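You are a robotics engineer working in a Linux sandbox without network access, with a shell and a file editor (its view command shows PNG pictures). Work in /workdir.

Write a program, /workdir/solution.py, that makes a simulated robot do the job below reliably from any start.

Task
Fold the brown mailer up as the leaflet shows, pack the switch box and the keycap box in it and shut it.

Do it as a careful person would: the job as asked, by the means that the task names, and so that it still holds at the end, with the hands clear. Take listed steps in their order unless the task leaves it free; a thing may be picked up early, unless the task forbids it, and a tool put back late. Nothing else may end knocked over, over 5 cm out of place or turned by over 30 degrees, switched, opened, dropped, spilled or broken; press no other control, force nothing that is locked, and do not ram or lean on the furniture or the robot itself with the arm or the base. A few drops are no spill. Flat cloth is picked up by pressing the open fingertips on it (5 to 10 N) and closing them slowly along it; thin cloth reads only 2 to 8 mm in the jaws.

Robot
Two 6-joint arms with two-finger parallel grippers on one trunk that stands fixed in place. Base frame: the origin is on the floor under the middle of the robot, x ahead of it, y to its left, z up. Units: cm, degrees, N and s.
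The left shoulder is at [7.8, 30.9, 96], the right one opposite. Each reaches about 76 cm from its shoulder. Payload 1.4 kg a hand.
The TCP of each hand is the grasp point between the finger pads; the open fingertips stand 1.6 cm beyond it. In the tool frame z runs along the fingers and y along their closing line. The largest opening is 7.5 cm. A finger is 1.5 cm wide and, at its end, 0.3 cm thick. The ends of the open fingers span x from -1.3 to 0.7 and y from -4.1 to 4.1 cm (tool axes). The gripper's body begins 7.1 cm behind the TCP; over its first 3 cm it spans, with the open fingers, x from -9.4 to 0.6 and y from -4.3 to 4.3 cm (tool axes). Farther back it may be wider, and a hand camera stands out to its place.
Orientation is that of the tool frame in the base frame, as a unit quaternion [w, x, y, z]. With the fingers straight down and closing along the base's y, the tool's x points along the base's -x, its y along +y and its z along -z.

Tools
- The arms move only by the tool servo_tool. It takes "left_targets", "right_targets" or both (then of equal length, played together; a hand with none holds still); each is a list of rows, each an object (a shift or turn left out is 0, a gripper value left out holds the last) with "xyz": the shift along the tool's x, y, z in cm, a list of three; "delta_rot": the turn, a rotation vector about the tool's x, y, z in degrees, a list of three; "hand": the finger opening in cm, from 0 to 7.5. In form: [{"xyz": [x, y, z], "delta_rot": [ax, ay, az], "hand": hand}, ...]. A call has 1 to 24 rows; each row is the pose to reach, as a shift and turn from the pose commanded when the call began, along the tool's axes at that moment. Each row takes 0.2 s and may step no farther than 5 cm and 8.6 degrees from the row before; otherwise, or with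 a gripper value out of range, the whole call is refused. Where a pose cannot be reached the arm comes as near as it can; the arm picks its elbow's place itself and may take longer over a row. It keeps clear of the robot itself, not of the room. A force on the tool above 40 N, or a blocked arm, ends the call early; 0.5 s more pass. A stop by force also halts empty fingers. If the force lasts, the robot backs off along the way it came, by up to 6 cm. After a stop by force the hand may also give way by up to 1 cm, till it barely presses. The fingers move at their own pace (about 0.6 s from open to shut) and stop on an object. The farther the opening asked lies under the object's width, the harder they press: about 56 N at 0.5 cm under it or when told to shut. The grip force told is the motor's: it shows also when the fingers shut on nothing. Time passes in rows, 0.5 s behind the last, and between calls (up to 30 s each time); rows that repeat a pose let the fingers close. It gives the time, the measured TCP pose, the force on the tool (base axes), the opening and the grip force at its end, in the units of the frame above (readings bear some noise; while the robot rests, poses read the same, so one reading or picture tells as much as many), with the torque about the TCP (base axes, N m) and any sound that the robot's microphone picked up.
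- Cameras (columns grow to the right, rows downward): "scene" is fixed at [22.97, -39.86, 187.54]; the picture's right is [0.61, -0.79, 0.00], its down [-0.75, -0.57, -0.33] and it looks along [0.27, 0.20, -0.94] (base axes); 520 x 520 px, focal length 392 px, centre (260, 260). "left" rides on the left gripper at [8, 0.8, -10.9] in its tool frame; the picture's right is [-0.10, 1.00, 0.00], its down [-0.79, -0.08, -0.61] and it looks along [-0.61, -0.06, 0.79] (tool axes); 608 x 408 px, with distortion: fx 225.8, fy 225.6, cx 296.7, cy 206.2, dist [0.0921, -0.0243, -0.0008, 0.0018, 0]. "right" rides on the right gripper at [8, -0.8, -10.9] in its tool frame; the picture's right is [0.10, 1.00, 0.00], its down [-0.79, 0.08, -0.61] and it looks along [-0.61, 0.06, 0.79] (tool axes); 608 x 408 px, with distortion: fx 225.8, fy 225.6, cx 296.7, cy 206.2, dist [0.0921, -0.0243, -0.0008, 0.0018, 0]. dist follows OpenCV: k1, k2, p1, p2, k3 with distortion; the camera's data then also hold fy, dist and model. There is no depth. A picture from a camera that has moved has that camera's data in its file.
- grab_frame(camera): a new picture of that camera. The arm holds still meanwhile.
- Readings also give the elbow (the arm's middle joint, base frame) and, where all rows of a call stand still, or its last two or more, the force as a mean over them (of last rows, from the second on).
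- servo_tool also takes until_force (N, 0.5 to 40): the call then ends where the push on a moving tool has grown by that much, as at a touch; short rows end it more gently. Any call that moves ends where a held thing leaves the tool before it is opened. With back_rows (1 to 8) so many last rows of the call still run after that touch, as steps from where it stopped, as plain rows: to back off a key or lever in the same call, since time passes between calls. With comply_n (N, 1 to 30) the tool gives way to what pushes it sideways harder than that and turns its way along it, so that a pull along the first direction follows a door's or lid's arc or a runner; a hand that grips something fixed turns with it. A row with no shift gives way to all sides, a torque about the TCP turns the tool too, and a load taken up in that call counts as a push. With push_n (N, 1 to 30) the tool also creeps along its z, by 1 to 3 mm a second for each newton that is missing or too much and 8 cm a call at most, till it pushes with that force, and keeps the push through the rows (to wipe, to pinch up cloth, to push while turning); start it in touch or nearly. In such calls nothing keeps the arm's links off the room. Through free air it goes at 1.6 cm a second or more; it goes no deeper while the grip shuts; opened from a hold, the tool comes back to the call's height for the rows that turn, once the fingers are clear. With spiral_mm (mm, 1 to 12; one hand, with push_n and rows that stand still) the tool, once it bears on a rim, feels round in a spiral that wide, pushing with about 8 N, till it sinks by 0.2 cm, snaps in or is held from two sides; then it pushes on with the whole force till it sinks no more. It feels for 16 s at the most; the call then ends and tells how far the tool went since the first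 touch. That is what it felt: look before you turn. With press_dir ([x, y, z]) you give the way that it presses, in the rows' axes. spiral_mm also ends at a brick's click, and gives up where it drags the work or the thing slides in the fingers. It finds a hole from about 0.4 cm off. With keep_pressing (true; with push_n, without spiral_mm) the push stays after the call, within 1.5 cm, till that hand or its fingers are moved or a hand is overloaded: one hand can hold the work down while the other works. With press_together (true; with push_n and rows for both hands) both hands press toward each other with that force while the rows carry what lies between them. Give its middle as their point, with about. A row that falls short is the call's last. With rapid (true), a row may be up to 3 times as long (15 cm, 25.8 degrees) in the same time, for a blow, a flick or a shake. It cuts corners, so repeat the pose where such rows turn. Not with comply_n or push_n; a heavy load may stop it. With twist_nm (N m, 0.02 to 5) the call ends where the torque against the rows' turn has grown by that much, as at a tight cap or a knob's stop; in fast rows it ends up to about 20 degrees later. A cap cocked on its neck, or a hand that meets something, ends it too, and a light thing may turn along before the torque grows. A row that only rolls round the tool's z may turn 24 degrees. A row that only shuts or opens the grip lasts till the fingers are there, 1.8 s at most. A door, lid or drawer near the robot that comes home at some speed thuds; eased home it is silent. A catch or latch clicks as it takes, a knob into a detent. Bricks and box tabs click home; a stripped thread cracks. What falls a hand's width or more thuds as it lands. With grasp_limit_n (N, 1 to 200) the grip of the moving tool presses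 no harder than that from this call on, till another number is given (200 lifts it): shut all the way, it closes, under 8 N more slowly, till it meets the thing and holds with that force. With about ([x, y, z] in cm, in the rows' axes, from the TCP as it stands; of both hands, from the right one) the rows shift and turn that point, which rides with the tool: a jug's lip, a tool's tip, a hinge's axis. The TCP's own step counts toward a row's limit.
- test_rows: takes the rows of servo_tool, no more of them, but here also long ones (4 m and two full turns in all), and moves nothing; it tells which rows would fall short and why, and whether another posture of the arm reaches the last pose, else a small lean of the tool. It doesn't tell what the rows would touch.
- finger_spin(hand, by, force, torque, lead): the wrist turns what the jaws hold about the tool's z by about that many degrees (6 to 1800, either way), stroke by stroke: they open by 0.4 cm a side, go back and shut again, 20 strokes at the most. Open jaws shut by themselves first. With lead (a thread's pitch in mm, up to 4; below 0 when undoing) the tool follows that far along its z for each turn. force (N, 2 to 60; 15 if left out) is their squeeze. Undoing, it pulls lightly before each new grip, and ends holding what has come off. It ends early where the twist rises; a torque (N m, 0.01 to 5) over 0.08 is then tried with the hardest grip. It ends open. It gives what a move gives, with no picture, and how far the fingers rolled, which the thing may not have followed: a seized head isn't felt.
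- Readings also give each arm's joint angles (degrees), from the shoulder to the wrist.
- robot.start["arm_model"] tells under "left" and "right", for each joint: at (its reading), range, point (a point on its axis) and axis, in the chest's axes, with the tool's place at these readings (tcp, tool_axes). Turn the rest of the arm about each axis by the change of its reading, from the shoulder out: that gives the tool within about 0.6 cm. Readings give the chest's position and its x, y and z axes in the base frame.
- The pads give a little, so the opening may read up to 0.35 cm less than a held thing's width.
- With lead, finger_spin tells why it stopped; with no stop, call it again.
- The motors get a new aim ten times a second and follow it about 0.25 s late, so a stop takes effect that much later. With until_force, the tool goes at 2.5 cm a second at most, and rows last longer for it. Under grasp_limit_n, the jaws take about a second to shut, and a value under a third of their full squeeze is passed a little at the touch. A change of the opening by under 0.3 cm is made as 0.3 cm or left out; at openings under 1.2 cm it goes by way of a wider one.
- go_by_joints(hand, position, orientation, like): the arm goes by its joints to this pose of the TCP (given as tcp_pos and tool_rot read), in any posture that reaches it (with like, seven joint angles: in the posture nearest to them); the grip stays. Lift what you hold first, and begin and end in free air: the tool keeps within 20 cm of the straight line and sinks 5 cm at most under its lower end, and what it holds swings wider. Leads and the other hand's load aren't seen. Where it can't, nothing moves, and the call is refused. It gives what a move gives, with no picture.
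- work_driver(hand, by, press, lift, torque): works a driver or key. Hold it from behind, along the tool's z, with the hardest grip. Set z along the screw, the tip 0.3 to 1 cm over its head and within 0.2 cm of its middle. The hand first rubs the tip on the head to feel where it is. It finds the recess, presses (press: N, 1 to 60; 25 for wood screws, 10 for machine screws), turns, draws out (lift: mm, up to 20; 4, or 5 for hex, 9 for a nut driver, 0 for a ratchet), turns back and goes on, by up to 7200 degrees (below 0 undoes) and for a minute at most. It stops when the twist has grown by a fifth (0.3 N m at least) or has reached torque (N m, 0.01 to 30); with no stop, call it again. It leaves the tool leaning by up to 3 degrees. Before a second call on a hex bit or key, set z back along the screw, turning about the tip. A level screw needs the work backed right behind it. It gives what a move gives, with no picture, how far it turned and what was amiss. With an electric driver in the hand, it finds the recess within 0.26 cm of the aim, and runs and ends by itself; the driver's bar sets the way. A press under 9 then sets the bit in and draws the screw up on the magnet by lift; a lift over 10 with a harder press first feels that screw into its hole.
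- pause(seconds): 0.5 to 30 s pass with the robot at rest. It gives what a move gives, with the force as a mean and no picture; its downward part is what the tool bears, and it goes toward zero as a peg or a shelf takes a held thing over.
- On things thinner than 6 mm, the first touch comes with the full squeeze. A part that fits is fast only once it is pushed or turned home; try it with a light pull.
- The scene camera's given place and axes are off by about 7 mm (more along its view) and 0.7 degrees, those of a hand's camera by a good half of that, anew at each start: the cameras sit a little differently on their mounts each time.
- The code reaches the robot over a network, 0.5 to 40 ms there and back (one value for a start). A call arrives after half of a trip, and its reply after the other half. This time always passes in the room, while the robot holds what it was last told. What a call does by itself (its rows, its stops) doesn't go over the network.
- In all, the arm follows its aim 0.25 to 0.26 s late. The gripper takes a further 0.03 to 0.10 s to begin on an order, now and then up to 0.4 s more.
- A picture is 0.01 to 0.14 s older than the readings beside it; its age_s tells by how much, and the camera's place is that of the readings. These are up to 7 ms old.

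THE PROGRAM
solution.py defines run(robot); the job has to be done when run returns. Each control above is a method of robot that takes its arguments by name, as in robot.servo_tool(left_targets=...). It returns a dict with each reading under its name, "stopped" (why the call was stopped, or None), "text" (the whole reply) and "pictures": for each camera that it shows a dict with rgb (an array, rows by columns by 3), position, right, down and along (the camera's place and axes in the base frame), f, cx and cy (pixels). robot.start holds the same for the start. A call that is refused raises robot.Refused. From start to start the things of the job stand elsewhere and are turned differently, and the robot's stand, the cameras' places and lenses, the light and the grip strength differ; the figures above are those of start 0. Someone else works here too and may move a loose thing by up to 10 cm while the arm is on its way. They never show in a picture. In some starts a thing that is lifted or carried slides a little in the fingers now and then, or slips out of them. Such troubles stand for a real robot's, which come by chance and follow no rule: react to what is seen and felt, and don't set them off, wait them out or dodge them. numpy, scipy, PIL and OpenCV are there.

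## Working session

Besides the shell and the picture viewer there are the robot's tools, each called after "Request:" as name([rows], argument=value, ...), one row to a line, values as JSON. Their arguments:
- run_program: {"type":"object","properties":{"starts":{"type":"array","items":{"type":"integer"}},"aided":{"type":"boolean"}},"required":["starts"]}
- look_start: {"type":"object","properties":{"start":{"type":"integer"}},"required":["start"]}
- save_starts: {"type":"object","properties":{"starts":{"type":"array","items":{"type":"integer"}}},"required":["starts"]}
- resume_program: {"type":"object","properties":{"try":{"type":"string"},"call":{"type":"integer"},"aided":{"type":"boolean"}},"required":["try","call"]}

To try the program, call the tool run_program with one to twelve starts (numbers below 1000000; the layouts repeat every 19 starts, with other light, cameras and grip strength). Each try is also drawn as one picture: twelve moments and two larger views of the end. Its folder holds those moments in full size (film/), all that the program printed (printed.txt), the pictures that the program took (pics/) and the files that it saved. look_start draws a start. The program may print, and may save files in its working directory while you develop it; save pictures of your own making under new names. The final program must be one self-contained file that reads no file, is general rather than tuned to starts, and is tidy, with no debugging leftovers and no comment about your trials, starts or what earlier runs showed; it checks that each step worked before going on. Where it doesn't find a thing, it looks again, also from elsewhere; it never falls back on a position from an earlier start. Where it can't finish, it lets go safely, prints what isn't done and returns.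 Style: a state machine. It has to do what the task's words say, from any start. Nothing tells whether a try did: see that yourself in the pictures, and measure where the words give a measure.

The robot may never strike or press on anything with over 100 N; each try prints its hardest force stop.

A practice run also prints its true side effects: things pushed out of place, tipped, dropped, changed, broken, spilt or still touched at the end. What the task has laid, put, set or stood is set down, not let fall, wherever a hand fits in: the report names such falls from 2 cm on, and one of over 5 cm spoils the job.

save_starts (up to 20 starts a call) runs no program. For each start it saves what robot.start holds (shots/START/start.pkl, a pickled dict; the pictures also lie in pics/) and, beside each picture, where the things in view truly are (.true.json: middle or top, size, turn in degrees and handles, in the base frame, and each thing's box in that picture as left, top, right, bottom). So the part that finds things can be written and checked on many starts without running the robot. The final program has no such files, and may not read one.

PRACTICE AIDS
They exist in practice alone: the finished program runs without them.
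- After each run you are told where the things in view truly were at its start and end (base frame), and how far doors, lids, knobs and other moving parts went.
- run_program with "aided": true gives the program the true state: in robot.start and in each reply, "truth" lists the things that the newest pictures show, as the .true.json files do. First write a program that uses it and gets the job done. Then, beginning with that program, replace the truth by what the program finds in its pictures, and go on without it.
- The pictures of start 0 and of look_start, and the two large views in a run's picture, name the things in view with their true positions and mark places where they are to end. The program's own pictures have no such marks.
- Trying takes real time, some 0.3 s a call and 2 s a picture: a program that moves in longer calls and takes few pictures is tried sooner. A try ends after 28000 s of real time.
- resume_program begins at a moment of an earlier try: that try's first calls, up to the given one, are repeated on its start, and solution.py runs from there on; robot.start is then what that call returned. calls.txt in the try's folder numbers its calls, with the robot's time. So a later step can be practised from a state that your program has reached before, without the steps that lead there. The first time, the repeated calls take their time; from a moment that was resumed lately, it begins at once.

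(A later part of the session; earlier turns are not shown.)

Request:
run_program(starts=[24,25,47,29,30,31,32,33,36,37], aided=true)

```text
start 24: the program ran to its end; ended at 796 s after 520 calls; force stops 5, the hardest at 46 N; side effects: switch box on the floor; cc putty was pushed out of place; picture: runs/107_start24/film.png
truly, at the start (base frame, cm): brown mailer middle [49.3, -16.3, 74.1], turned -76.0 degrees; switch box middle [39.6, 17.6, 74.8], turned -26.0 degrees; brown mailer inside top [49.7, -16.2, 74.3], turned -76.0 degrees; keycap box middle [37.9, -34.7, 74.8], turned -22.0 degrees; screen spray middle [39.0, 40.6, 79.5], turned -90.0 degrees; brown mailer right front ear middle [44.3, -28.7, 74.1], turned to -0.0 degrees (shut 90.0, open 0.0); air blower middle [38.5, 47.3, 79.8], turned -90.0 degrees; brown mailer front wall middle [41.5, -18.3, 74.1], turned to 0.0 degrees (shut 90.0, open 0.0); red lens brush middle [38.0, 53.8, 78.8], turned -90.0 degrees; brown mailer right outer wall middle [52.2, -27.7, 74.1], turned to -0.0 degrees (shut 90.0, open 0.0); brown mailer right wall top middle [53.0, -30.8, 74.1], turned to -0.0 degrees (shut 90.0, open 0.0); putty pot middle [47.5, 43.3, 76.9], turned -90.0 degrees; brown mailer right inner wall middle [53.8, -33.9, 74.1], turned to -0.0 degrees (shut 90.0, open 0.0); swab tube middle [47.0, 55.6, 78.5], turned -90.0 degrees; brown mailer left front ear middle [39.0, -7.9, 74.1], turned to -0.0 degrees (shut 90.0, open 0.0); brown mailer right back ear middle [59.6, -24.7, 74.1], turned to 0.0 degrees (shut 90.0, open 0.0)
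truly, at the end (base frame, cm): brown mailer middle [37.8, -20.1, 74.1], turned -82.0 degrees; brown mailer inside top [38.2, -20.0, 74.3], turned -82.0 degrees; keycap box middle [37.3, -34.4, 74.8], turned -20.0 degrees; brown mailer right lid wing middle [44.5, -29.1, 85.0], turned to -1.5 degrees (shut 90.0, open 0.0); brown mailer right wall top middle [38.9, -28.5, 80.0], turned to 86.9 degrees (shut 90.0, open 0.0); brown mailer tuck flap middle [43.4, -19.3, 92.5], turned to -0.9 degrees (shut 90.0, open 0.0); screen spray middle [38.9, 40.6, 79.5], turned -90.0 degrees; brown mailer right front ear middle [36.0, -28.9, 76.9], turned to 89.8 degrees (shut 90.0, open 0.0); brown mailer right outer wall middle [39.0, -28.8, 77.1], turned to 89.5 degrees (shut 90.0, open 0.0); brown mailer right inner wall middle [38.9, -28.1, 77.2], turned to 92.4 degrees (shut 90.0, open 0.0); brown mailer lid middle [43.1, -19.3, 84.9], turned to -1.2 degrees (shut 90.0, open 0.0); air blower middle [38.5, 47.3, 79.8], turned -90.0 degrees; brown mailer front wall middle [32.7, -20.7, 77.0], turned to 89.7 degrees (shut 90.0, open 0.0); red lens brush middle [38.0, 53.8, 78.8], turned -90.0 degrees; brown mailer back wall middle [42.9, -19.4, 77.1], turned to 89.4 degrees (shut 90.0, open 0.0); putty pot middle [37.8, -15.3, 76.8], turned 68.0 degrees
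truly, parts that move: brown mailer right front ear turns from 90 (shut) to 0 (open) degrees: -0 at the start, -13.1 to 167.7 on the way, 89.8 at the end; brown mailer front wall turns from 90 (shut) to 0 (open) degrees: 0 at the start, 0 to 142.7 on the way, 89.7 at the end; brown mailer right outer wall turns from 90 (shut) to 0 (open) degrees: -0 at the start, -0 to 90.3 on the way, 89.5 at the end; brown mailer right wall top turns from 90 (shut) to 0 (open) degrees: -0 at the start, -0 to 92 on the way, 86.9 at the end; brown mailer right inner wall turns from 90 (shut) to 0 (open) degrees: -0 at the start, -0.1 to 108.7 on the way, 92.4 at the end; brown mailer left front ear turns from 90 (shut) to 0 (open) degrees: -0 at the start, -15.1 to 169.2 on the way, 89.5 at the end; brown mailer right back ear turns from 90 (shut) to 0 (open) degrees: 0 at the start, -24.3 to 148 on the way, 89.4 at the end; brown mailer left outer wall turns from 90 (shut) to 0 (open) degrees: -0 at the start, -0 to 90.4 on the way, 89.5 at the end
clear_table: the switch box isn't in the jaws
pack: the switch box isn't to be seen
pack: the switch box isn't to be seen
pack: the keycap box rests on something
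pack: the keycap box rests on something
recover: stopped in row 1 (right hand): the force on the tool passed its limit at 46 N (the readings are from after the stop); the commanded pose is now the measured one
recover: stopped in row 4 (right hand): the force on the tool passed its limit at 45 N (the readings are from after the stop); the commanded pose is now the measured one
recover: stopped in row 4 (right hand): the force on the tool passed its limit at 44 N (the readings are from after the stop); the commanded pose is now the measured one
recover: stopped in row 4 (right hand): the force on the tool passed its limit at 43 N (the readings are from after the stop); the commanded pose is now the measured one
recover: stopped in row 4 (right hand): the force on the tool passed its limit at 40 N (the readings are from after the stop); the commanded pose is now the measured one
Not done: the keycap box isn't packed; the mailer isn't shut

start 25: the program ran to its end; ended at 842 s after 534 calls; force stops 0; side effects: none; picture: runs/107_start25/film.png
truly, at the start (base frame, cm): brown mailer middle [44.2, 7.6, 74.1], turned -142.0 degrees; switch box middle [38.7, 27.8, 74.8], turned 11.0 degrees; brown mailer inside top [44.5, 7.3, 74.3], turned -142.0 degrees; keycap box middle [39.7, -25.6, 74.8], turned -6.0 degrees; brown mailer right inner wall middle [29.8, -3.5, 74.1], turned to -0.0 degrees (shut 90.0, open 0.0); brown mailer right wall top middle [32.3, -1.6, 74.1], turned to -0.0 degrees (shut 90.0, open 0.0); brown mailer right back ear middle [40.5, -5.2, 74.1], turned to 0.0 degrees (shut 90.0, open 0.0); brown mailer right outer wall middle [34.9, 0.4, 74.1], turned to -0.0 degrees (shut 90.0, open 0.0); brown mailer right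 lid wing middle [46.2, -11.1, 74.1], turned to 0.0 degrees (shut 90.0, open 0.0); brown mailer right front ear middle [30.9, 7.3, 74.1], turned to -0.0 degrees (shut 90.0, open 0.0); brown mailer front wall middle [39.3, 13.9, 74.1], turned to 0.0 degrees (shut 90.0, open 0.0); brown mailer back wall middle [49.1, 1.2, 74.1], turned to -0.0 degrees (shut 90.0, open 0.0); brown mailer left front ear middle [47.9, 20.4, 74.1], turned to -0.0 degrees (shut 90.0, open 0.0); brown mailer lid middle [53.9, -5.1, 74.1], turned to -0.0 degrees (shut 90.0, open 0.0); brown mailer tuck flap middle [58.5, -11.0, 74.1], turned to -0.0 degrees (shut 90.0, open 0.0); brown mailer left outer wall middle [53.5, 14.7, 74.1], turned to -0.0 degrees (shut 90.0, open 0.0)
truly, at the end (base frame, cm): brown mailer middle [46.7, 1.7, 74.1], turned -88.0 degrees; screen spray middle [39.0, 50.6, 79.5], turned -90.0 degrees; air blower middle [38.5, 57.3, 79.8], turned -90.0 degrees; folded teal t-shirt middle [51.4, -47.6, 76.9], turned -89.0 degrees; putty pot middle [47.5, 53.3, 76.9], turned -90.0 degrees; folded black t-shirt middle [53.1, -47.1, 74.9], turned -91.0 degrees; brown mailer left wall top middle [46.4, 10.2, 80.0], turned to 82.0 degrees (shut 90.0, open 0.0); brown mailer left front ear middle [43.4, 10.1, 76.9], turned to 89.5 degrees (shut 90.0, open 0.0); red lens brush middle [38.0, 63.8, 78.8], turned -90.0 degrees; brown mailer left outer wall middle [46.3, 10.5, 77.1], turned to 89.6 degrees (shut 90.0, open 0.0); brown mailer right wall top middle [47.1, -6.8, 80.0], turned to 78.0 degrees (shut 90.0, open 0.0); brown mailer left inner wall middle [46.4, 9.8, 77.2], turned to 97.2 degrees (shut 90.0, open 0.0); brown mailer left lid wing middle [46.5, 9.0, 77.6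], turned to 100.5 degrees (shut 90.0, open 0.0); lens fluid bottle middle [48.0, 60.3, 77.4], turned -90.0 degrees; brown mailer right outer wall middle [47.1, -7.2, 77.1], turned to 89.6 degrees (shut 90.0, open 0.0); brown mailer right inner wall middle [47.0, -6.5, 77.3], turned to 101.2 degrees (shut 90.0, open 0.0)
truly, parts that move: brown mailer right inner wall turns from 90 (shut) to 0 (open) degrees: -0 at the start, -0 to 108.6 on the way, 101.2 at the end; brown mailer right wall top turns from 90 (shut) to 0 (open) degrees: -0 at the start, -0.1 to 92.6 on the way, 78 at the end; brown mailer right back ear turns from 90 (shut) to 0 (open) degrees: 0 at the start, -24 to 144.6 on the way, 89.5 at the end; brown mailer right outer wall turns from 90 (shut) to 0 (open) degrees: -0 at the start, -0 to 90.3 on the way, 89.6 at the end; brown mailer right lid wing turns from 90 (shut) to 0 (open) degrees: 0 at the start, -1 to 172 on the way, 100.2 at the end; brown mailer right front ear turns from 90 (shut) to 0 (open) degrees: -0 at the start, -13.6 to 138.6 on the way, 89.5 at the end; brown mailer front wall turns from 90 (shut) to 0 (open) degrees: 0 at the start, 0 to 142.9 on the way, 89.2 at the end; brown mailer back wall turns from 90 (shut) to 0 (open) degrees: -0 at the start, -0 to 145.2 on the way, 91.3 at the end
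Done: the mailer is folded, packed and shut.

start 47: the program ran to its end; ended at 846 s after 502 calls; force stops 0; side effects: none; picture: runs/107_start47/film.png
truly, at the start (base frame, cm): brown mailer middle [46.7, 17.8, 74.1], turned -165.0 degrees; switch box middle [40.2, 36.6, 74.8], turned -78.0 degrees; brown mailer inside top [46.8, 17.4, 74.3], turned -165.0 degrees; keycap box middle [40.3, -12.5, 74.8], turned -126.0 degrees; brown mailer right front ear middle [34.3, 22.7, 74.1], turned to -0.0 degrees (shut 90.0, open 0.0); folded teal t-shirt middle [51.4, -37.6, 76.9], turned -89.0 degrees; brown mailer front wall middle [44.7, 25.6, 74.1], turned to 0.0 degrees (shut 90.0, open 0.0); brown mailer right outer wall middle [35.4, 14.8, 74.1], turned to -0.0 degrees (shut 90.0, open 0.0); folded black t-shirt middle [53.1, -37.1, 74.9], turned -91.0 degrees; brown mailer right wall top middle [32.3, 14.0, 74.1], turned to -0.0 degrees (shut 90.0, open 0.0); brown mailer right inner wall middle [29.2, 13.2, 74.1], turned to -0.0 degrees (shut 90.0, open 0.0); brown mailer left front ear middle [55.1, 28.2, 74.1], turned to -0.0 degrees (shut 90.0, open 0.0); brown mailer right back ear middle [38.4, 7.4, 74.1], turned to 0.0 degrees (shut 90.0, open 0.0); brown mailer back wall middle [48.8, 10.0, 74.1], turned to -0.0 degrees (shut 90.0, open 0.0); brown mailer left outer wall middle [58.1, 20.8, 74.1], turned to -0.0 degrees (shut 90.0, open 0.0); screen spray middle [39.0, 60.6, 79.5], turned -90.0 degrees
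truly, at the end (base frame, cm): brown mailer middle [46.1, 6.6, 74.1], turned -91.0 degrees; folded teal t-shirt middle [51.4, -37.6, 76.9], turned -89.0 degrees; brown mailer left wall top middle [46.2, 15.1, 80.0], turned to 81.0 degrees (shut 90.0, open 0.0); brown mailer left front ear middle [43.3, 15.2, 76.9], turned to 89.5 degrees (shut 90.0, open 0.0); folded black t-shirt middle [53.1, -37.1, 74.9], turned -91.0 degrees; brown mailer left outer wall middle [46.2, 15.5, 77.1], turned to 89.6 degrees (shut 90.0, open 0.0); brown mailer left inner wall middle [46.2, 14.8, 77.2], turned to 98.2 degrees (shut 90.0, open 0.0); brown mailer left lid wing middle [46.3, 13.9, 77.6], turned to 100.3 degrees (shut 90.0, open 0.0); screen spray middle [39.0, 60.6, 79.5], turned -90.0 degrees; brown mailer front wall middle [40.9, 6.7, 77.0], turned to 89.2 degrees (shut 90.0, open 0.0); brown mailer tuck flap middle [41.2, 6.7, 76.9], turned to 88.2 degrees (shut 90.0, open 0.0); brown mailer lid middle [46.1, 6.6, 79.7], turned to 91.4 degrees (shut 90.0, open 0.0); putty pot middle [47.5, 63.3, 76.9], turned -90.0 degrees; air blower middle [38.5, 67.3, 79.8], turned -90.0 degrees; brown mailer back wall middle [51.2, 6.5, 77.1], turned to 91.3 degrees (shut 90.0, open 0.0); brown mailer right wall top middle [45.9, -1.9, 80.0], turned to 84.1 degrees (shut 90.0, open 0.0)
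truly, parts that move: brown mailer right front ear turns from 90 (shut) to 0 (open) degrees: -0 at the start, -12.7 to 126.6 on the way, 89.4 at the end; brown mailer front wall turns from 90 (shut) to 0 (open) degrees: 0 at the start, 0 to 142.5 on the way, 89.2 at the end; brown mailer right outer wall turns from 90 (shut) to 0 (open) degrees: -0 at the start, -0 to 90.4 on the way, 89.5 at the end; brown mailer right wall top turns from 90 (shut) to 0 (open) degrees: -0 at the start, -0 to 90.1 on the way, 84.1 at the end; brown mailer right inner wall turns from 90 (shut) to 0 (open) degrees: -0 at the start, -0 to 109.6 on the way, 95.2 at the end; brown mailer left front ear turns from 90 (shut) to 0 (open) degrees: -0 at the start, -14.7 to 168.6 on the way, 89.5 at the end; brown mailer right back ear turns from 90 (shut) to 0 (open) degrees: 0 at the start, -24.5 to 154.3 on the way, 89.4 at the end; brown mailer back wall turns from 90 (shut) to 0 (open) degrees: -0 at the start, -0 to 145.4 on the way, 91.3 at the end
Done: the mailer is folded, packed and shut.

start 29: the program ran to its end; ended at 905 s after 547 calls; force stops 1, the hardest at 40 N; side effects: none; picture: runs/107_start29/film.png
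truly, at the start (base frame, cm): brown mailer middle [48.6, 0.4, 74.1], turned -49.0 degrees; switch box middle [45.2, 25.1, 74.8], turned -26.0 degrees; brown mailer inside top [48.9, 0.7, 74.3], turned -49.0 degrees; keycap box middle [44.7, -24.9, 74.8], turned -111.0 degrees; brown mailer front wall middle [42.6, -4.9, 74.1], turned to 0.0 degrees (shut 90.0, open 0.0); brown mailer right front ear middle [49.8, -12.9, 74.1], turned to -0.0 degrees (shut 90.0, open 0.0); brown mailer left front ear middle [35.6, 3.3, 74.1], turned to -0.0 degrees (shut 90.0, open 0.0); brown mailer left inner wall middle [36.7, 14.0, 74.1], turned to -0.0 degrees (shut 90.0, open 0.0); brown mailer left wall top middle [38.7, 11.7, 74.1], turned to -0.0 degrees (shut 90.0, open 0.0); brown mailer left outer wall middle [40.9, 9.2, 74.1], turned to -0.0 degrees (shut 90.0, open 0.0); brown mailer right outer wall middle [56.4, -8.4, 74.1], turned to -0.0 degrees (shut 90.0, open 0.0); brown mailer right wall top middle [58.5, -10.8, 74.1], turned to -0.0 degrees (shut 90.0, open 0.0); brown mailer right inner wall middle [60.6, -13.2, 74.1], turned to -0.0 degrees (shut 90.0, open 0.0); brown mailer left back ear middle [47.5, 13.7, 74.1], turned to 0.0 degrees (shut 90.0, open 0.0); brown mailer back wall middle [54.7, 5.7, 74.1], turned to -0.0 degrees (shut 90.0, open 0.0); brown mailer right back ear middle [61.7, -2.4, 74.1], turned to 0.0 degrees (shut 90.0, open 0.0)
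truly, at the end (base frame, cm): brown mailer middle [47.0, 0.1, 74.1], turned -91.0 degrees; screen spray middle [44.0, 45.6, 79.5], turned -90.0 degrees; air blower middle [43.5, 52.3, 79.8], turned -90.0 degrees; putty pot middle [52.5, 48.3, 76.9], turned -90.0 degrees; brown mailer left wall top middle [47.2, 8.6, 80.0], turned to 79.3 degrees (shut 90.0, open 0.0); brown mailer left front ear middle [44.2, 8.7, 76.9], turned to 89.5 degrees (shut 90.0, open 0.0); brown mailer left outer wall middle [47.2, 9.0, 77.1], turned to 89.6 degrees (shut 90.0, open 0.0); brown mailer left inner wall middle [47.2, 8.3, 77.3], turned to 99.9 degrees (shut 90.0, open 0.0); brown mailer right wall top middle [46.7, -8.4, 80.0], turned to 76.2 degrees (shut 90.0, open 0.0); folded teal t-shirt middle [56.4, -52.6, 76.9], turned -89.0 degrees; brown mailer left lid wing middle [47.3, 7.4, 77.6], turned to 100.6 degrees (shut 90.0, open 0.0); brown mailer right outer wall middle [46.7, -8.7, 77.1], turned to 89.7 degrees (shut 90.0, open 0.0); folded black t-shirt middle [58.1, -52.1, 74.9], turned -91.0 degrees; brown mailer right inner wall middle [46.8, -8.0, 77.3], turned to 102.9 degrees (shut 90.0, open 0.0); cleaning caddy middle [53.3, 52.8, 75.2], turned -90.0 degrees; brown mailer front wall middle [41.8, 0.3, 77.0], turned to 89.2 degrees (shut 90.0, open 0.0)
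truly, parts that move: brown mailer front wall turns from 90 (shut) to 0 (open) degrees: 0 at the start, 0 to 142.7 on the way, 89.2 at the end; brown mailer right front ear turns from 90 (shut) to 0 (open) degrees: -0 at the start, -13.1 to 129.9 on the way, 89.5 at the end; brown mailer left front ear turns from 90 (shut) to 0 (open) degrees: -0 at the start, -15 to 168.7 on the way, 89.5 at the end; brown mailer left inner wall turns from 90 (shut) to 0 (open) degrees: -0 at the start, -0 to 109.5 on the way, 99.9 at the end; brown mailer left wall top turns from 90 (shut) to 0 (open) degrees: -0 at the start, -0 to 89.7 on the way, 79.3 at the end; brown mailer left outer wall turns from 90 (shut) to 0 (open) degrees: -0 at the start, -0 to 90 on the way, 89.6 at the end; brown mailer right outer wall turns from 90 (shut) to 0 (open) degrees: -0 at the start, -0 to 90.4 on the way, 89.7 at the end; brown mailer right wall top turns from 90 (shut) to 0 (open) degrees: -0 at the start, -0.2 to 89.8 on the way, 76.2 at the end
Done: the mailer is folded, packed and shut.

start 30: the program ran to its end; ended at 796 s after 484 calls; force stops 0; side effects: none; picture: runs/107_start30/film.png
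truly, at the start (base frame, cm): brown mailer middle [45.5, -0.2, 74.1], turned -117.0 degrees; switch box middle [51.0, 26.3, 74.8], turned 136.0 degrees; brown mailer inside top [45.9, -0.4, 74.3], turned -117.0 degrees; keycap box middle [48.6, -30.8, 74.8], turned -7.0 degrees; screen spray middle [44.0, 45.6, 79.5], turned -90.0 degrees; air blower middle [43.5, 52.3, 79.8], turned -90.0 degrees; red lens brush middle [43.0, 58.8, 78.8], turned -90.0 degrees; putty pot middle [52.5, 48.3, 76.9], turned -90.0 degrees; lens fluid bottle middle [53.0, 55.3, 77.4], turned -90.0 degrees; cleaning caddy middle [53.3, 52.8, 75.2], turned -90.0 degrees; folded teal t-shirt middle [56.4, -52.6, 76.9], turned -89.0 degrees; folded black t-shirt middle [58.1, -52.1, 74.9], turned -91.0 degrees; brown mailer right inner wall middle [37.3, -16.3, 74.1], turned to -0.0 degrees (shut 90.0, open 0.0); brown mailer left front ear middle [43.4, 13.0, 74.1], turned to -0.0 degrees (shut 90.0, open 0.0); brown mailer right wall top middle [38.7, -13.5, 74.1], turned to -0.0 degrees (shut 90.0, open 0.0)
truly, at the end (base frame, cm): brown mailer middle [47.6, 0.9, 74.1], turned -90.0 degrees; brown mailer left wall top middle [47.6, 9.4, 80.0], turned to 83.8 degrees (shut 90.0, open 0.0); brown mailer right wall top middle [47.7, -7.6, 80.0], turned to 79.4 degrees (shut 90.0, open 0.0); brown mailer left front ear middle [44.6, 9.4, 76.9], turned to 89.4 degrees (shut 90.0, open 0.0); folded teal t-shirt middle [56.4, -52.6, 76.9], turned -89.0 degrees; brown mailer left outer wall middle [47.6, 9.7, 77.1], turned to 89.5 degrees (shut 90.0, open 0.0); brown mailer left inner wall middle [47.6, 9.0, 77.2], turned to 95.5 degrees (shut 90.0, open 0.0); folded black t-shirt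 middle [58.1, -52.1, 74.9], turned -91.0 degrees; brown mailer right outer wall middle [47.7, -8.0, 77.1], turned to 89.6 degrees (shut 90.0, open 0.0); brown mailer left lid wing middle [47.7, 8.2, 77.6], turned to 100.6 degrees (shut 90.0, open 0.0); brown mailer right inner wall middle [47.7, -7.3, 77.3], turned to 99.8 degrees (shut 90.0, open 0.0); cleaning caddy middle [53.3, 52.8, 75.2], turned -90.0 degrees; brown mailer front wall middle [42.4, 0.8, 77.0], turned to 89.2 degrees (shut 90.0, open 0.0); brown mailer tuck flap middle [42.7, 0.9, 76.9], turned to 88.1 degrees (shut 90.0, open 0.0); brown mailer lid middle [47.7, 0.9, 79.7], turned to 91.4 degrees (shut 90.0, open 0.0); brown mailer back wall middle [52.7, 0.9, 77.1], turned to 91.2 degrees (shut 90.0, open 0.0)
truly, parts that move: brown mailer right inner wall turns from 90 (shut) to 0 (open) degrees: -0 at the start, -0 to 108.7 on the way, 99.8 at the end; brown mailer left front ear turns from 90 (shut) to 0 (open) degrees: -0 at the start, -15 to 169.6 on the way, 89.4 at the end; brown mailer right wall top turns from 90 (shut) to 0 (open) degrees: -0 at the start, -0 to 82.4 on the way, 79.4 at the end; brown mailer right outer wall turns from 90 (shut) to 0 (open) degrees: -0 at the start, -0 to 90.4 on the way, 89.6 at the end; brown mailer right front ear turns from 90 (shut) to 0 (open) degrees: -0 at the start, -13 to 168.3 on the way, 89.5 at the end; brown mailer front wall turns from 90 (shut) to 0 (open) degrees: 0 at the start, 0 to 142.7 on the way, 89.2 at the end; brown mailer right back ear turns from 90 (shut) to 0 (open) degrees: 0 at the start, -24.4 to 150.7 on the way, 89.5 at the end; brown mailer left outer wall turns from 90 (shut) to 0 (open) degrees: -0 at the start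, -0 to 90.1 on the way, 89.5 at the end
Done: the mailer is folded, packed and shut.

start 31: the program ran to its end; ended at 787 s after 486 calls; force stops 0; side effects: none; picture: runs/107_start31/film.png
truly, at the start (base frame, cm): brown mailer middle [48.3, 6.9, 74.1], turned -112.0 degrees; switch box middle [53.3, 37.1, 74.8], turned -90.0 degrees; brown mailer inside top [48.7, 6.8, 74.3], turned -112.0 degrees; keycap box middle [52.7, -15.3, 74.8], turned 132.0 degrees; screen spray middle [44.0, 55.6, 79.5], turned -90.0 degrees; air blower middle [43.5, 62.3, 79.8], turned -90.0 degrees; red lens brush middle [43.0, 68.8, 78.8], turned -90.0 degrees; putty pot middle [52.5, 58.3, 76.9], turned -90.0 degrees; lens fluid bottle middle [53.0, 65.3, 77.4], turned -90.0 degrees; folded teal t-shirt middle [56.4, -42.6, 76.9], turned -89.0 degrees; folded black t-shirt middle [58.1, -42.1, 74.9], turned -91.0 degrees; cleaning caddy middle [53.3, 62.8, 75.2], turned -90.0 degrees; brown mailer right inner wall middle [41.5, -9.9, 74.1], turned to -0.0 degrees (shut 90.0, open 0.0); brown mailer right wall top middle [42.7, -7.0, 74.1], turned to -0.0 degrees (shut 90.0, open 0.0)
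truly, at the end (base frame, cm): brown mailer middle [47.1, 0.8, 74.1], turned -89.0 degrees; folded teal t-shirt middle [56.4, -42.6, 76.9], turned -89.0 degrees; folded black t-shirt middle [58.1, -42.1, 74.9], turned -91.0 degrees; brown mailer left wall top middle [47.0, 9.3, 80.0], turned to 80.8 degrees (shut 90.0, open 0.0); brown mailer left front ear middle [44.1, 9.3, 76.9], turned to 89.5 degrees (shut 90.0, open 0.0); brown mailer right wall top middle [47.2, -7.7, 80.0], turned to 78.4 degrees (shut 90.0, open 0.0); brown mailer left outer wall middle [47.0, 9.7, 77.1], turned to 89.6 degrees (shut 90.0, open 0.0); brown mailer left inner wall middle [47.0, 8.9, 77.2], turned to 98.4 degrees (shut 90.0, open 0.0); brown mailer right outer wall middle [47.2, -8.0, 77.1], turned to 89.6 degrees (shut 90.0, open 0.0); brown mailer left lid wing middle [47.2, 8.1, 77.6], turned to 100.9 degrees (shut 90.0, open 0.0); brown mailer right inner wall middle [47.2, -7.3, 77.3], turned to 100.8 degrees (shut 90.0, open 0.0); brown mailer front wall middle [41.9, 0.8, 77.0], turned to 89.2 degrees (shut 90.0, open 0.0); brown mailer tuck flap middle [42.2, 0.8, 76.9], turned to 88.1 degrees (shut 90.0, open 0.0); brown mailer lid middle [47.1, 0.8, 79.7], turned to 91.4 degrees (shut 90.0, open 0.0); cleaning caddy middle [53.3, 62.8, 75.2], turned -90.0 degrees; brown mailer back wall middle [52.2, 0.8, 77.1], turned to 91.2 degrees (shut 90.0, open 0.0)
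truly, parts that move: brown mailer right inner wall turns from 90 (shut) to 0 (open) degrees: -0 at the start, -0 to 108.7 on the way, 100.8 at the end; brown mailer right wall top turns from 90 (shut) to 0 (open) degrees: -0 at the start, -0 to 81.5 on the way, 78.4 at the end; brown mailer front wall turns from 90 (shut) to 0 (open) degrees: 0 at the start, 0 to 142.4 on the way, 89.2 at the end; brown mailer left front ear turns from 90 (shut) to 0 (open) degrees: -0 at the start, -14.6 to 169.1 on the way, 89.5 at the end; brown mailer right outer wall turns from 90 (shut) to 0 (open) degrees: -0 at the start, -0 to 90.4 on the way, 89.6 at the end; brown mailer right front ear turns from 90 (shut) to 0 (open) degrees: -0 at the start, -12.5 to 168.6 on the way, 89.5 at the end; brown mailer left outer wall turns from 90 (shut) to 0 (open) degrees: -0 at the start, -0 to 90 on the way, 89.6 at the end; brown mailer right back ear turns from 90 (shut) to 0 (open) degrees: 0 at the start, -23.9 to 149.3 on the way, 89.5 at the end
Done: the mailer is folded, packed and shut.

start 32: the program ran to its end; ended at 801 s after 469 calls; force stops 0; side effects: none; picture: runs/107_start32/film.png
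truly, at the start (base frame, cm): brown mailer middle [46.1, -7.9, 74.1], turned -116.0 degrees; switch box middle [49.1, 27.0, 74.8], turned -63.0 degrees; brown mailer inside top [46.4, -8.1, 74.3], turned -116.0 degrees; keycap box middle [47.8, -29.6, 74.8], turned 25.0 degrees; brown mailer right inner wall middle [38.2, -24.2, 74.1], turned to -0.0 degrees (shut 90.0, open 0.0); brown mailer right wall top middle [39.6, -21.4, 74.1], turned to -0.0 degrees (shut 90.0, open 0.0); screen spray middle [44.0, 45.6, 79.5], turned -90.0 degrees; brown mailer right front ear middle [34.3, -14.1, 74.1], turned to -0.0 degrees (shut 90.0, open 0.0); brown mailer right outer wall middle [41.0, -18.5, 74.1], turned to -0.0 degrees (shut 90.0, open 0.0); air blower middle [43.5, 52.3, 79.8], turned -90.0 degrees; brown mailer right back ear middle [48.5, -21.0, 74.1], turned to 0.0 degrees (shut 90.0, open 0.0); red lens brush middle [43.0, 58.8, 78.8], turned -90.0 degrees; brown mailer front wall middle [38.8, -4.4, 74.1], turned to 0.0 degrees (shut 90.0, open 0.0); putty pot middle [52.5, 48.3, 76.9], turned -90.0 degrees; brown mailer right lid wing middle [56.2, -23.7, 74.1], turned to 0.0 degrees (shut 90.0, open 0.0); brown mailer back wall middle [53.3, -11.4, 74.1], turned to -0.0 degrees (shut 90.0, open 0.0)
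truly, at the end (base frame, cm): brown mailer middle [47.8, 1.4, 74.1], turned -89.0 degrees; screen spray middle [44.0, 45.6, 79.5], turned -90.0 degrees; air blower middle [43.5, 52.3, 79.8], turned -90.0 degrees; putty pot middle [52.5, 48.3, 76.9], turned -90.0 degrees; brown mailer left wall top middle [47.7, 9.9, 80.0], turned to 80.3 degrees (shut 90.0, open 0.0); brown mailer right wall top middle [47.9, -7.1, 80.0], turned to 75.8 degrees (shut 90.0, open 0.0); brown mailer left front ear middle [44.8, 9.9, 76.9], turned to 89.5 degrees (shut 90.0, open 0.0); folded teal t-shirt middle [56.4, -52.6, 76.9], turned -89.0 degrees; brown mailer left outer wall middle [47.7, 10.2, 77.1], turned to 89.6 degrees (shut 90.0, open 0.0); brown mailer left inner wall middle [47.7, 9.5, 77.2], turned to 98.9 degrees (shut 90.0, open 0.0); brown mailer right outer wall middle [47.9, -7.5, 77.1], turned to 89.7 degrees (shut 90.0, open 0.0); folded black t-shirt middle [58.1, -52.1, 74.9], turned -91.0 degrees; brown mailer left lid wing middle [47.9, 8.7, 77.6], turned to 100.6 degrees (shut 90.0, open 0.0); brown mailer right inner wall middle [47.9, -6.8, 77.3], turned to 103.2 degrees (shut 90.0, open 0.0); cleaning caddy middle [53.3, 52.8, 75.2], turned -90.0 degrees; brown mailer front wall middle [42.6, 1.3, 77.0], turned to 89.2 degrees (shut 90.0, open 0.0)
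truly, parts that move: brown mailer right inner wall turns from 90 (shut) to 0 (open) degrees: -0 at the start, -0 to 110.2 on the way, 103.2 at the end; brown mailer right wall top turns from 90 (shut) to 0 (open) degrees: -0 at the start, -0 to 87 on the way, 75.8 at the end; brown mailer right front ear turns from 90 (shut) to 0 (open) degrees: -0 at the start, -12.3 to 167.9 on the way, 89.5 at the end; brown mailer right outer wall turns from 90 (shut) to 0 (open) degrees: -0 at the start, -0 to 90.4 on the way, 89.7 at the end; brown mailer right back ear turns from 90 (shut) to 0 (open) degrees: 0 at the start, -24.3 to 144.9 on the way, 89.5 at the end; brown mailer front wall turns from 90 (shut) to 0 (open) degrees: 0 at the start, 0 to 142.4 on the way, 89.2 at the end; brown mailer right lid wing turns from 90 (shut) to 0 (open) degrees: 0 at the start, -0.4 to 172 on the way, 100.4 at the end; brown mailer back wall turns from 90 (shut) to 0 (open) degrees: -0 at the start, -0 to 145.3 on the way, 91.3 at the end
Done: the mailer is folded, packed and shut.

start 33: the program ran to its end; ended at 1112 s after 727 calls; force stops 1, the hardest at 40 N; side effects: none; picture: runs/107_start33/film.png
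truly, at the start (base frame, cm): brown mailer middle [36.1, 0.4, 74.1], turned -77.0 degrees; switch box middle [42.2, 24.4, 74.8], turned -14.0 degrees; brown mailer inside top [36.5, 0.5, 74.3], turned -77.0 degrees; keycap box middle [35.9, -25.5, 74.8], turned -23.0 degrees; air blower middle [33.5, 52.3, 79.8], turned -90.0 degrees; screen spray middle [34.0, 45.6, 79.5], turned -90.0 degrees; red lens brush middle [33.0, 58.8, 78.8], turned -90.0 degrees; putty pot middle [42.5, 48.3, 76.9], turned -90.0 degrees; swab tube middle [42.0, 60.6, 78.5], turned -90.0 degrees; lens fluid bottle middle [43.0, 55.3, 77.4], turned -90.0 degrees; brown mailer right front ear middle [30.9, -11.9, 74.1], turned to -0.0 degrees (shut 90.0, open 0.0); brown mailer right outer wall middle [38.8, -11.0, 74.1], turned to -0.0 degrees (shut 90.0, open 0.0); brown mailer right wall top middle [39.6, -14.2, 74.1], turned to -0.0 degrees (shut 90.0, open 0.0); brown mailer right inner wall middle [40.3, -17.2, 74.1], turned to -0.0 degrees (shut 90.0, open 0.0); brown mailer front wall middle [28.3, -1.5, 74.1], turned to 0.0 degrees (shut 90.0, open 0.0); cleaning caddy middle [43.3, 52.8, 75.2], turned -90.0 degrees
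truly, at the end (base frame, cm): brown mailer middle [43.4, 0.6, 74.1], turned -83.0 degrees; switch box middle [44.3, 0.7, 75.1], turned -84.0 degrees; brown mailer inside top [43.8, 0.6, 74.3], turned -83.0 degrees; keycap box middle [44.3, 1.3, 76.8], turned 93.0 degrees; screen spray middle [34.0, 45.6, 79.5], turned -90.0 degrees; putty pot middle [42.5, 48.3, 76.9], turned -90.0 degrees; air blower middle [33.5, 52.3, 79.8], turned -90.0 degrees; folded teal t-shirt middle [46.4, -52.6, 76.9], turned -89.0 degrees; lens fluid bottle middle [43.0, 55.3, 77.4], turned -90.0 degrees; red lens brush middle [33.0, 58.8, 78.8], turned -90.0 degrees; folded black t-shirt middle [48.1, -52.1, 74.9], turned -91.0 degrees; brown mailer right wall top middle [44.8, -11.2, 79.4], turned to 43.1 degrees (shut 90.0, open 0.0); brown mailer left lid wing middle [44.3, 8.0, 84.3], turned to 100.2 degrees (shut 90.0, open 0.0); cleaning caddy middle [43.3, 52.8, 75.2], turned -90.0 degrees; brown mailer left wall top middle [42.5, 9.0, 80.0], turned to 77.9 degrees (shut 90.0, open 0.0); brown mailer right lid wing middle [46.0, -6.5, 84.3], turned to 99.6 degrees (shut 90.0, open 0.0)
truly, parts that move: brown mailer right front ear turns from 90 (shut) to 0 (open) degrees: -0 at the start, -11.9 to 168.9 on the way, 100.4 at the end; brown mailer right outer wall turns from 90 (shut) to 0 (open) degrees: -0 at the start, -0.2 to 90.4 on the way, 57.9 at the end; brown mailer right wall top turns from 90 (shut) to 0 (open) degrees: -0 at the start, -0 to 85.5 on the way, 43.1 at the end; brown mailer right inner wall turns from 90 (shut) to 0 (open) degrees: -0 at the start, -0 to 110.6 on the way, 75.3 at the end; brown mailer front wall turns from 90 (shut) to 0 (open) degrees: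 0 at the start, 0 to 142.2 on the way, 91.2 at the end; brown mailer left inner wall turns from 90 (shut) to 0 (open) degrees: -0 at the start, -0 to 111.6 on the way, 101.2 at the end; brown mailer left wall top turns from 90 (shut) to 0 (open) degrees: -0 at the start, -0 to 85 on the way, 77.9 at the end; brown mailer left outer wall turns from 90 (shut) to 0 (open) degrees: -0 at the start, -0 to 90 on the way, 89.7 at the end
fold_side: right hand out of reach, approached as far as the arm can: row 1 (row 1: the arm can't take that pose from this posture; short by 0.0 cm and 3.0 degrees)
fold_side: right hand out of reach, approached as far as the arm can: row 1 (row 1: the arm can't take that pose from this posture; short by 0.0 cm and 4.0 degrees)
shut: the mailer isn't to be seen
shut: the mailer isn't to be seen
shut: stopped in row 1 (left hand): the arm was blocked; the commanded pose is now the measured one
shut: stopped in row 1 (left hand): the arm was blocked (hand on something outside); the commanded pose is now the measured one
Not done: the mailer isn't shut

start 36: the program ran to its end; ended at 853 s after 502 calls; force stops 0; side effects: none; picture: runs/107_start36/film.png
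truly, at the start (base frame, cm): brown mailer middle [49.3, 3.4, 74.1], turned -63.0 degrees; switch box middle [38.2, 32.5, 74.8], turned -99.0 degrees; brown mailer inside top [49.7, 3.6, 74.3], turned -63.0 degrees; keycap box middle [44.1, -20.6, 74.8], turned 31.0 degrees; brown mailer left inner wall middle [41.2, 19.7, 74.1], turned to -0.0 degrees (shut 90.0, open 0.0); brown mailer left wall top middle [42.6, 16.8, 74.1], turned to -0.0 degrees (shut 90.0, open 0.0); brown mailer left outer wall middle [44.1, 13.9, 74.1], turned to -0.0 degrees (shut 90.0, open 0.0); brown mailer left front ear middle [37.4, 9.5, 74.1], turned to -0.0 degrees (shut 90.0, open 0.0); brown mailer left back ear middle [51.6, 16.6, 74.1], turned to 0.0 degrees (shut 90.0, open 0.0); folded teal t-shirt middle [51.4, -47.6, 76.9], turned -89.0 degrees; folded black t-shirt middle [53.1, -47.1, 74.9], turned -91.0 degrees; screen spray middle [39.0, 50.6, 79.5], turned -90.0 degrees; brown mailer left lid wing middle [59.2, 19.3, 74.1], turned to 0.0 degrees (shut 90.0, open 0.0); brown mailer front wall middle [42.1, -0.2, 74.1], turned to 0.0 degrees (shut 90.0, open 0.0); brown mailer back wall middle [56.5, 7.0, 74.1], turned to -0.0 degrees (shut 90.0, open 0.0); putty pot middle [47.5, 53.3, 76.9], turned -90.0 degrees
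truly, at the end (base frame, cm): brown mailer middle [47.0, 0.3, 74.1], turned -91.0 degrees; screen spray middle [39.0, 50.6, 79.5], turned -90.0 degrees; folded teal t-shirt middle [51.4, -47.6, 76.9], turned -89.0 degrees; folded black t-shirt middle [53.1, -47.1, 74.9], turned -91.0 degrees; brown mailer left wall top middle [47.2, 8.8, 80.0], turned to 80.2 degrees (shut 90.0, open 0.0); brown mailer left front ear middle [44.3, 8.9, 76.9], turned to 89.5 degrees (shut 90.0, open 0.0); brown mailer right wall top middle [46.9, -8.2, 80.0], turned to 81.3 degrees (shut 90.0, open 0.0); brown mailer left outer wall middle [47.2, 9.2, 77.1], turned to 89.6 degrees (shut 90.0, open 0.0); brown mailer left inner wall middle [47.2, 8.5, 77.2], turned to 99.0 degrees (shut 90.0, open 0.0); brown mailer left lid wing middle [47.3, 7.6, 77.6], turned to 100.6 degrees (shut 90.0, open 0.0); brown mailer right outer wall middle [46.9, -8.5, 77.1], turned to 89.6 degrees (shut 90.0, open 0.0); brown mailer right inner wall middle [46.9, -7.8, 77.2], turned to 97.9 degrees (shut 90.0, open 0.0); cleaning caddy middle [48.3, 57.8, 75.2], turned -90.0 degrees; brown mailer front wall middle [41.8, 0.4, 77.0], turned to 89.2 degrees (shut 90.0, open 0.0); brown mailer tuck flap middle [42.1, 0.4, 76.9], turned to 88.1 degrees (shut 90.0, open 0.0); brown mailer lid middle [47.1, 0.3, 79.7], turned to 91.4 degrees (shut 90.0, open 0.0)
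truly, parts that move: brown mailer left inner wall turns from 90 (shut) to 0 (open) degrees: -0 at the start, -0 to 111.4 on the way, 99 at the end; brown mailer left wall top turns from 90 (shut) to 0 (open) degrees: -0 at the start, -0 to 96.3 on the way, 80.2 at the end; brown mailer left outer wall turns from 90 (shut) to 0 (open) degrees: -0 at the start, -0 to 90.3 on the way, 89.6 at the end; brown mailer left front ear turns from 90 (shut) to 0 (open) degrees: -0 at the start, -15.1 to 168.9 on the way, 89.5 at the end; brown mailer left back ear turns from 90 (shut) to 0 (open) degrees: 0 at the start, -23.2 to 152 on the way, 89.5 at the end; brown mailer left lid wing turns from 90 (shut) to 0 (open) degrees: 0 at the start, -40.7 to 172 on the way, 100.6 at the end; brown mailer front wall turns from 90 (shut) to 0 (open) degrees: 0 at the start, 0 to 142.8 on the way, 89.2 at the end; brown mailer back wall turns from 90 (shut) to 0 (open) degrees: -0 at the start, -0 to 145.2 on the way, 91.2 at the end
Done: the mailer is folded, packed and shut.

start 37: the program ran to its end; ended at 880 s after 543 calls; force stops 0; side effects: none; picture: runs/107_start37/film.png
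truly, at the start (base frame, cm): brown mailer middle [46.7, -5.1, 74.1], turned -65.0 degrees; switch box middle [43.2, 23.0, 74.8], turned 169.0 degrees; brown mailer inside top [47.1, -5.0, 74.3], turned -65.0 degrees; keycap box middle [44.4, -28.8, 74.8], turned -149.0 degrees; brown mailer left front ear middle [35.1, 1.3, 74.1], turned to -0.0 degrees (shut 90.0, open 0.0); brown mailer left inner wall middle [39.2, 11.3, 74.1], turned to -0.0 degrees (shut 90.0, open 0.0); brown mailer left wall top middle [40.5, 8.5, 74.1], turned to -0.0 degrees (shut 90.0, open 0.0); brown mailer left outer wall middle [41.8, 5.5, 74.1], turned to -0.0 degrees (shut 90.0, open 0.0); brown mailer left back ear middle [49.4, 7.9, 74.1], turned to 0.0 degrees (shut 90.0, open 0.0); brown mailer front wall middle [39.5, -8.5, 74.1], turned to 0.0 degrees (shut 90.0, open 0.0); brown mailer back wall middle [54.1, -1.8, 74.1], turned to -0.0 degrees (shut 90.0, open 0.0); brown mailer left lid wing middle [57.2, 10.5, 74.1], turned to 0.0 degrees (shut 90.0, open 0.0); brown mailer right front ear middle [44.1, -18.2, 74.1], turned to -0.0 degrees (shut 90.0, open 0.0); brown mailer lid middle [61.2, 1.5, 74.1], turned to -0.0 degrees (shut 90.0, open 0.0); brown mailer right outer wall middle [51.7, -15.8, 74.1], turned to -0.0 degrees (shut 90.0, open 0.0); folded teal t-shirt middle [56.4, -52.6, 76.9], turned -89.0 degrees
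truly, at the end (base frame, cm): brown mailer middle [47.2, 0.9, 74.1], turned -90.0 degrees; brown mailer left wall top middle [47.3, 9.4, 80.0], turned to 78.8 degrees (shut 90.0, open 0.0); brown mailer left front ear middle [44.3, 9.5, 76.9], turned to 89.5 degrees (shut 90.0, open 0.0); brown mailer right wall top middle [47.1, -7.6, 80.0], turned to 75.6 degrees (shut 90.0, open 0.0); folded teal t-shirt middle [56.4, -52.6, 76.9], turned -89.0 degrees; brown mailer left outer wall middle [47.3, 9.8, 77.1], turned to 89.6 degrees (shut 90.0, open 0.0); brown mailer left inner wall middle [47.3, 9.1, 77.3], turned to 100.4 degrees (shut 90.0, open 0.0); brown mailer left lid wing middle [47.4, 8.2, 77.6], turned to 100.5 degrees (shut 90.0, open 0.0); brown mailer right outer wall middle [47.1, -7.9, 77.1], turned to 89.7 degrees (shut 90.0, open 0.0); folded black t-shirt middle [58.1, -52.1, 74.9], turned -91.0 degrees; brown mailer right inner wall middle [47.1, -7.2, 77.3], turned to 103.5 degrees (shut 90.0, open 0.0); cleaning caddy middle [53.3, 52.8, 75.2], turned -90.0 degrees; brown mailer front wall middle [42.0, 1.0, 77.0], turned to 89.2 degrees (shut 90.0, open 0.0); brown mailer tuck flap middle [42.3, 1.0, 76.9], turned to 88.1 degrees (shut 90.0, open 0.0); brown mailer lid middle [47.2, 0.9, 79.7], turned to 91.4 degrees (shut 90.0, open 0.0); brown mailer back wall middle [52.3, 0.9, 77.1], turned to 91.2 degrees (shut 90.0, open 0.0)
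truly, parts that move: brown mailer left front ear turns from 90 (shut) to 0 (open) degrees: -0 at the start, -16 to 169 on the way, 89.5 at the end; brown mailer left inner wall turns from 90 (shut) to 0 (open) degrees: -0 at the start, -0 to 109.4 on the way, 100.4 at the end; brown mailer left wall top turns from 90 (shut) to 0 (open) degrees: -0 at the start, -0 to 82.8 on the way, 78.8 at the end; brown mailer left outer wall turns from 90 (shut) to 0 (open) degrees: -0 at the start, -0 to 90.4 on the way, 89.6 at the end; brown mailer left back ear turns from 90 (shut) to 0 (open) degrees: 0 at the start, -23.5 to 146.6 on the way, 89.5 at the end; brown mailer front wall turns from 90 (shut) to 0 (open) degrees: 0 at the start, 0 to 142.7 on the way, 89.2 at the end; brown mailer back wall turns from 90 (shut) to 0 (open) degrees: -0 at the start, -0 to 145.2 on the way, 91.2 at the end; brown mailer left lid wing turns from 90 (shut) to 0 (open) degrees: 0 at the start, -9.3 to 172 on the way, 100.5 at the end
Done: the mailer is folded, packed and shut.
```

```bash
cd /workdir; dev/lg 107_start24 1000 | sed -E 's/stopped in row ([0-9]+) \((l|r)[a-z]+ hand\): the/\2\1/g'; dev/lg 107_start33 1200| sed -E 's/stopped in row ([0-9]+) \((l|r)[a-z]+ hand\): the/\2\1/g'; for s in 25 47 29 30 31 32 36 37; do echo $s $(grep -E "^==" runs/107_start$s/log.txt | awk '{k=$2 ($3=="call"?"":$3); n[k]++} END{for(k in n) if(n[k]>1) printf "%s×%d ",k,n[k]}') $(grep END runs/107_start$s/log.txt | grep -o "swi.*") held $(grep held runs/107_start$s/log.txt | grep -v "call" | awk '{print $4}'); done; grep -E "  box|  held" runs/107_start24/log.txt | cut -d' ' -f4- | tr '\n' ';'; dev/tr 107_start24 30 75 | grep -v "pick.*g[67]"
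```

```text
107_start24 su@0 ca@3 clta@30 <38 clear_table: the switch box isn't in the jaws> re@38 clta@47 pl@67 lifr@79 fofr@107 foba@124 !169q0.70d-0.9,-0.1,-2.7 foea0@172 foea1@202 fosi1@231 fosi0@266 pa0@310 <335 pack: the switch box isn't to be seen> re@335 pa0@342 <357 pack: the switch box isn't to be seen> re@357 pa0@364 pa1@405 <456 pack: the keycap box rests on something> re@456 pa1@471 <502 pack: the keycap box rests on something> re@502 <506 recover: r1 force on the tool pass> re@506 <507 recover: r4 force on the tool pass> re@507 <508 recover: r4 force on the tool pass> re@508 <509 recover: r4 force on the tool pass> re@509 <510 recover: r4 force on the tool pass> re@510 <520 Not done: the keycap box isn't packed; the mailer isn't shut> END 520 M37.8,-20.1,8 B=89 be-=89 F=90 fe-=90 i-=92 o-=90 swi 51.0,-4.1,0.8 key 37.3,-34.4,74.8
107_start33 su@0 ca@3 clta@30 pl@48 lifr@60 fofr@84 foba@102 foea0@138 foea1@168 fosi1@200 fosi1@238 fosi0@252 fosi0@285 <286 fold_side: right hand out of reach, approached as far as the arm c> re@286 fosi0@297 <307 fold_side: right hand out of reach, approached as far as the arm c> re@307 fosi0@316 pa0@348 pa1@388 befl@442 sefl@469 bewi1@483 sqwi1@493 bewi0@513 sqwi0@530 sh@550 !586q0.16d6.0,0.4,-2.9 <586 shut: the mailer isn't to be seen> re@586 !594q0.30d6.3,0.6,-2.6 sh@595 !609q0.85d0.4,-1.2,0.2 !612q0.79d0.2,-2.0,-1.6 !640q0.02d6.9,-11.4,-80.2 <640 shut: the mailer isn't to be seen> re@640 !648q0.04d6.7,-13.2,-72.6 sh@649 !662q0.83d0.4,-0.9,-0.5 <682 shut: l1 arm was blocked; the comma> re@682 !690q0.74d0.2,-1.2,-0.9 sh@691 !695q0.79d0.4,-1.8,-1.8 !698q0.72d0.5,-2.3,-2.4 <717 shut: l1 arm was blocked (hand on s> re@717 !725q0.62d0.3,-1.6,-0.5 sh@726 <727 Not done: the mailer isn't shut> END 727 M43.4,0.6,7 w+=100 w-=100 swi 44.3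,0.7,75.1 key 44.3,1.3,76.8
25 place×2 swi 46.3,2.1,75.1 key 46.5,1.7,76.8 held 0.0 0.0 0.0 0.0
47 place×2 swi 46.3,6.4,75.1 key 46.1,6.4,76.8 held 0.0 0.0 0.0
29 place×2 fold_side0×2 fold_ears1×2 swi 47.3,0.2,75.1 key 47.1,0.1,76.8 held -0.25 0.0 -0.25 0.0
30 swi 47.0,-0.3,75.1 key 47.1,0.6,76.8 held 0.5 1.0 0.0
31 swi 47.2,0.9,75.1 key 47.1,0.9,76.8 held 0.0 0.0 -0.25
32 swi 47.7,1.4,75.1 key 47.9,1.4,76.8 held 0.0 0.0 -0.25
36 fold_ears1×2 swi 47.2,0.4,75.1 key 47.1,0.1,76.8 held 0.0 -0.25 0.0
37 fold_side0×2 swi 47.4,1.0,75.1 key 47.3,1.1,76.8 held 0.0 0.0 0.0 0.0
30 swi d-0.7,1.0,-0.2;30 key d0.1,-0.2,0.8;32 swi d-0.8,0.6,-1.5;35 swi d-0.7,0.4,-0.2;49 swi d11.9,34.8,64.0;52 swi d11.7,34.6,47.8;55 swi d12.0,34.3,40.2;59 swi 1.25;323 swi None;325 swi None;327 swi None;329 swi None;331 swi None;333 swi None;335 swi None;345 swi None;347 swi None;349 swi None;351 swi None;353 swi None;355 swi None;357 swi None;367 swi None;369 swi None;371 swi None;373 swi None;375 swi None;377 swi d-20.4,33.1,-77.5;380 swi d-16.9,37.1,-73.8;383 swi d-17.4,36.9,-67.5;387 swi 0.25;404 swi d-1.5,8.9,10.0;434 key d-0.3,0.3,0.8;437 key d-0.2,0.4,2.0;442 key 0.0;476 key None;479 key d-0.3,0.3,1.2;482 key d-0.2,0.4,1.2;488 key 0.0;30 park:943 l(-3.1,53.8,21.9) e(0.1,0.1,-0.1) g7.50 r(-20.8,13.9,21.9) e(0.1,-0.1,-0.1) g7.50 M49.3,-16.3,14
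31 find_box:1017 l(-6.9,37.4,18.1) e(-0.3,0,0.1) g7.50 
38 pick:1055 l(-0.9,35.2,0.7) e(-0.1,0,-0.2) g00 
39 withdraw:1685 l(-1.0,35.2,0.6) e(-0.1,0,-0.1) g5.27 
40 withdraw:1687 l(-1.0,35.3,8.8) e(-0.1,0.1,0.1) g5.27 
41 park:943 l(-2.2,53.3,22.0) e(0,0.1,0) g7.47 r(-20.2,14.5,22.4) e(0.1,0.1,0.4) g7.50 
42 overlook:959 l(-6.8,35.8,28.7) e(0,0,-0.3) g7.47 r(-15.6,-2.7,29.0) e(0,0.3,0) g7.50 
47 park:943 l(-2.2,53.1,22.0) e(0,0,0) g7.47 r(-20.3,14.5,21.8) e(0.1,0,-0.2) g7.50 
48 find_box:1017 l(-6.9,36.5,18.1) e(-0.2,-0.2,0.1) g7.47 
58 pick:1055 l(15.5,58.7,0.7) e(0,-0.1,-0.2) g4.33 
60 pick:1059 l(15.0,58.7,1.1) e(-0.5,-0.1,-0.7) g4.33 
61 clear_table:1111 l(-1.5,46.6,6.3) e(-0.1,-0.1,-0.1) g4.33 
62 set_down:1068 l(-1.4,46.6,2.2) e(-0.1,-0.1,0) g4.33 
63 set_down:1070 l(-1.5,46.6,0.6) e(-0.2,-0.1,-0.1) g4.33 
64 set_down:1070 l(-1.4,46.6,0.7) e(-0.1,-0.1,0) g4.33 
65 set_down:1073 l(-1.2,46.5,0.8) e(0.1,-0.2,0) g5.33 
66 set_down:1075 l(-1.3,46.5,8.8) e(0,-0.2,0) g5.33 
67 park:943 l(-2.1,53.1,21.9) e(0,0,-0.1) g7.50 
68 nudge:1136 l(6.5,14.6,10.4) e(-0.1,-0.2,0.1) g00 r(-6.6,14.6,10.1) e(0.1,0.1,0.1) g00 
73 nudge:1141 l(6.5,14.8,1.4) e(-0.1,0.1,-0.1) g00 r(-6.6,14.6,1.2) e(0,0,0) g00 
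74 nudge:1144 l(6.3,15.1,0.4) e(-0.3,0.4,0) g00 r(-7.0,14.5,0.1) e(-0.4,-0.1,0) g00 
75 nudge:1149 l(6.1,13.2,0.2) e(0.2,-0.6,-0.1) g00 r(-4.8,15.7,0.2) e(1.1,1.7,0.1) g00 M47.3,-2.8,-5
```

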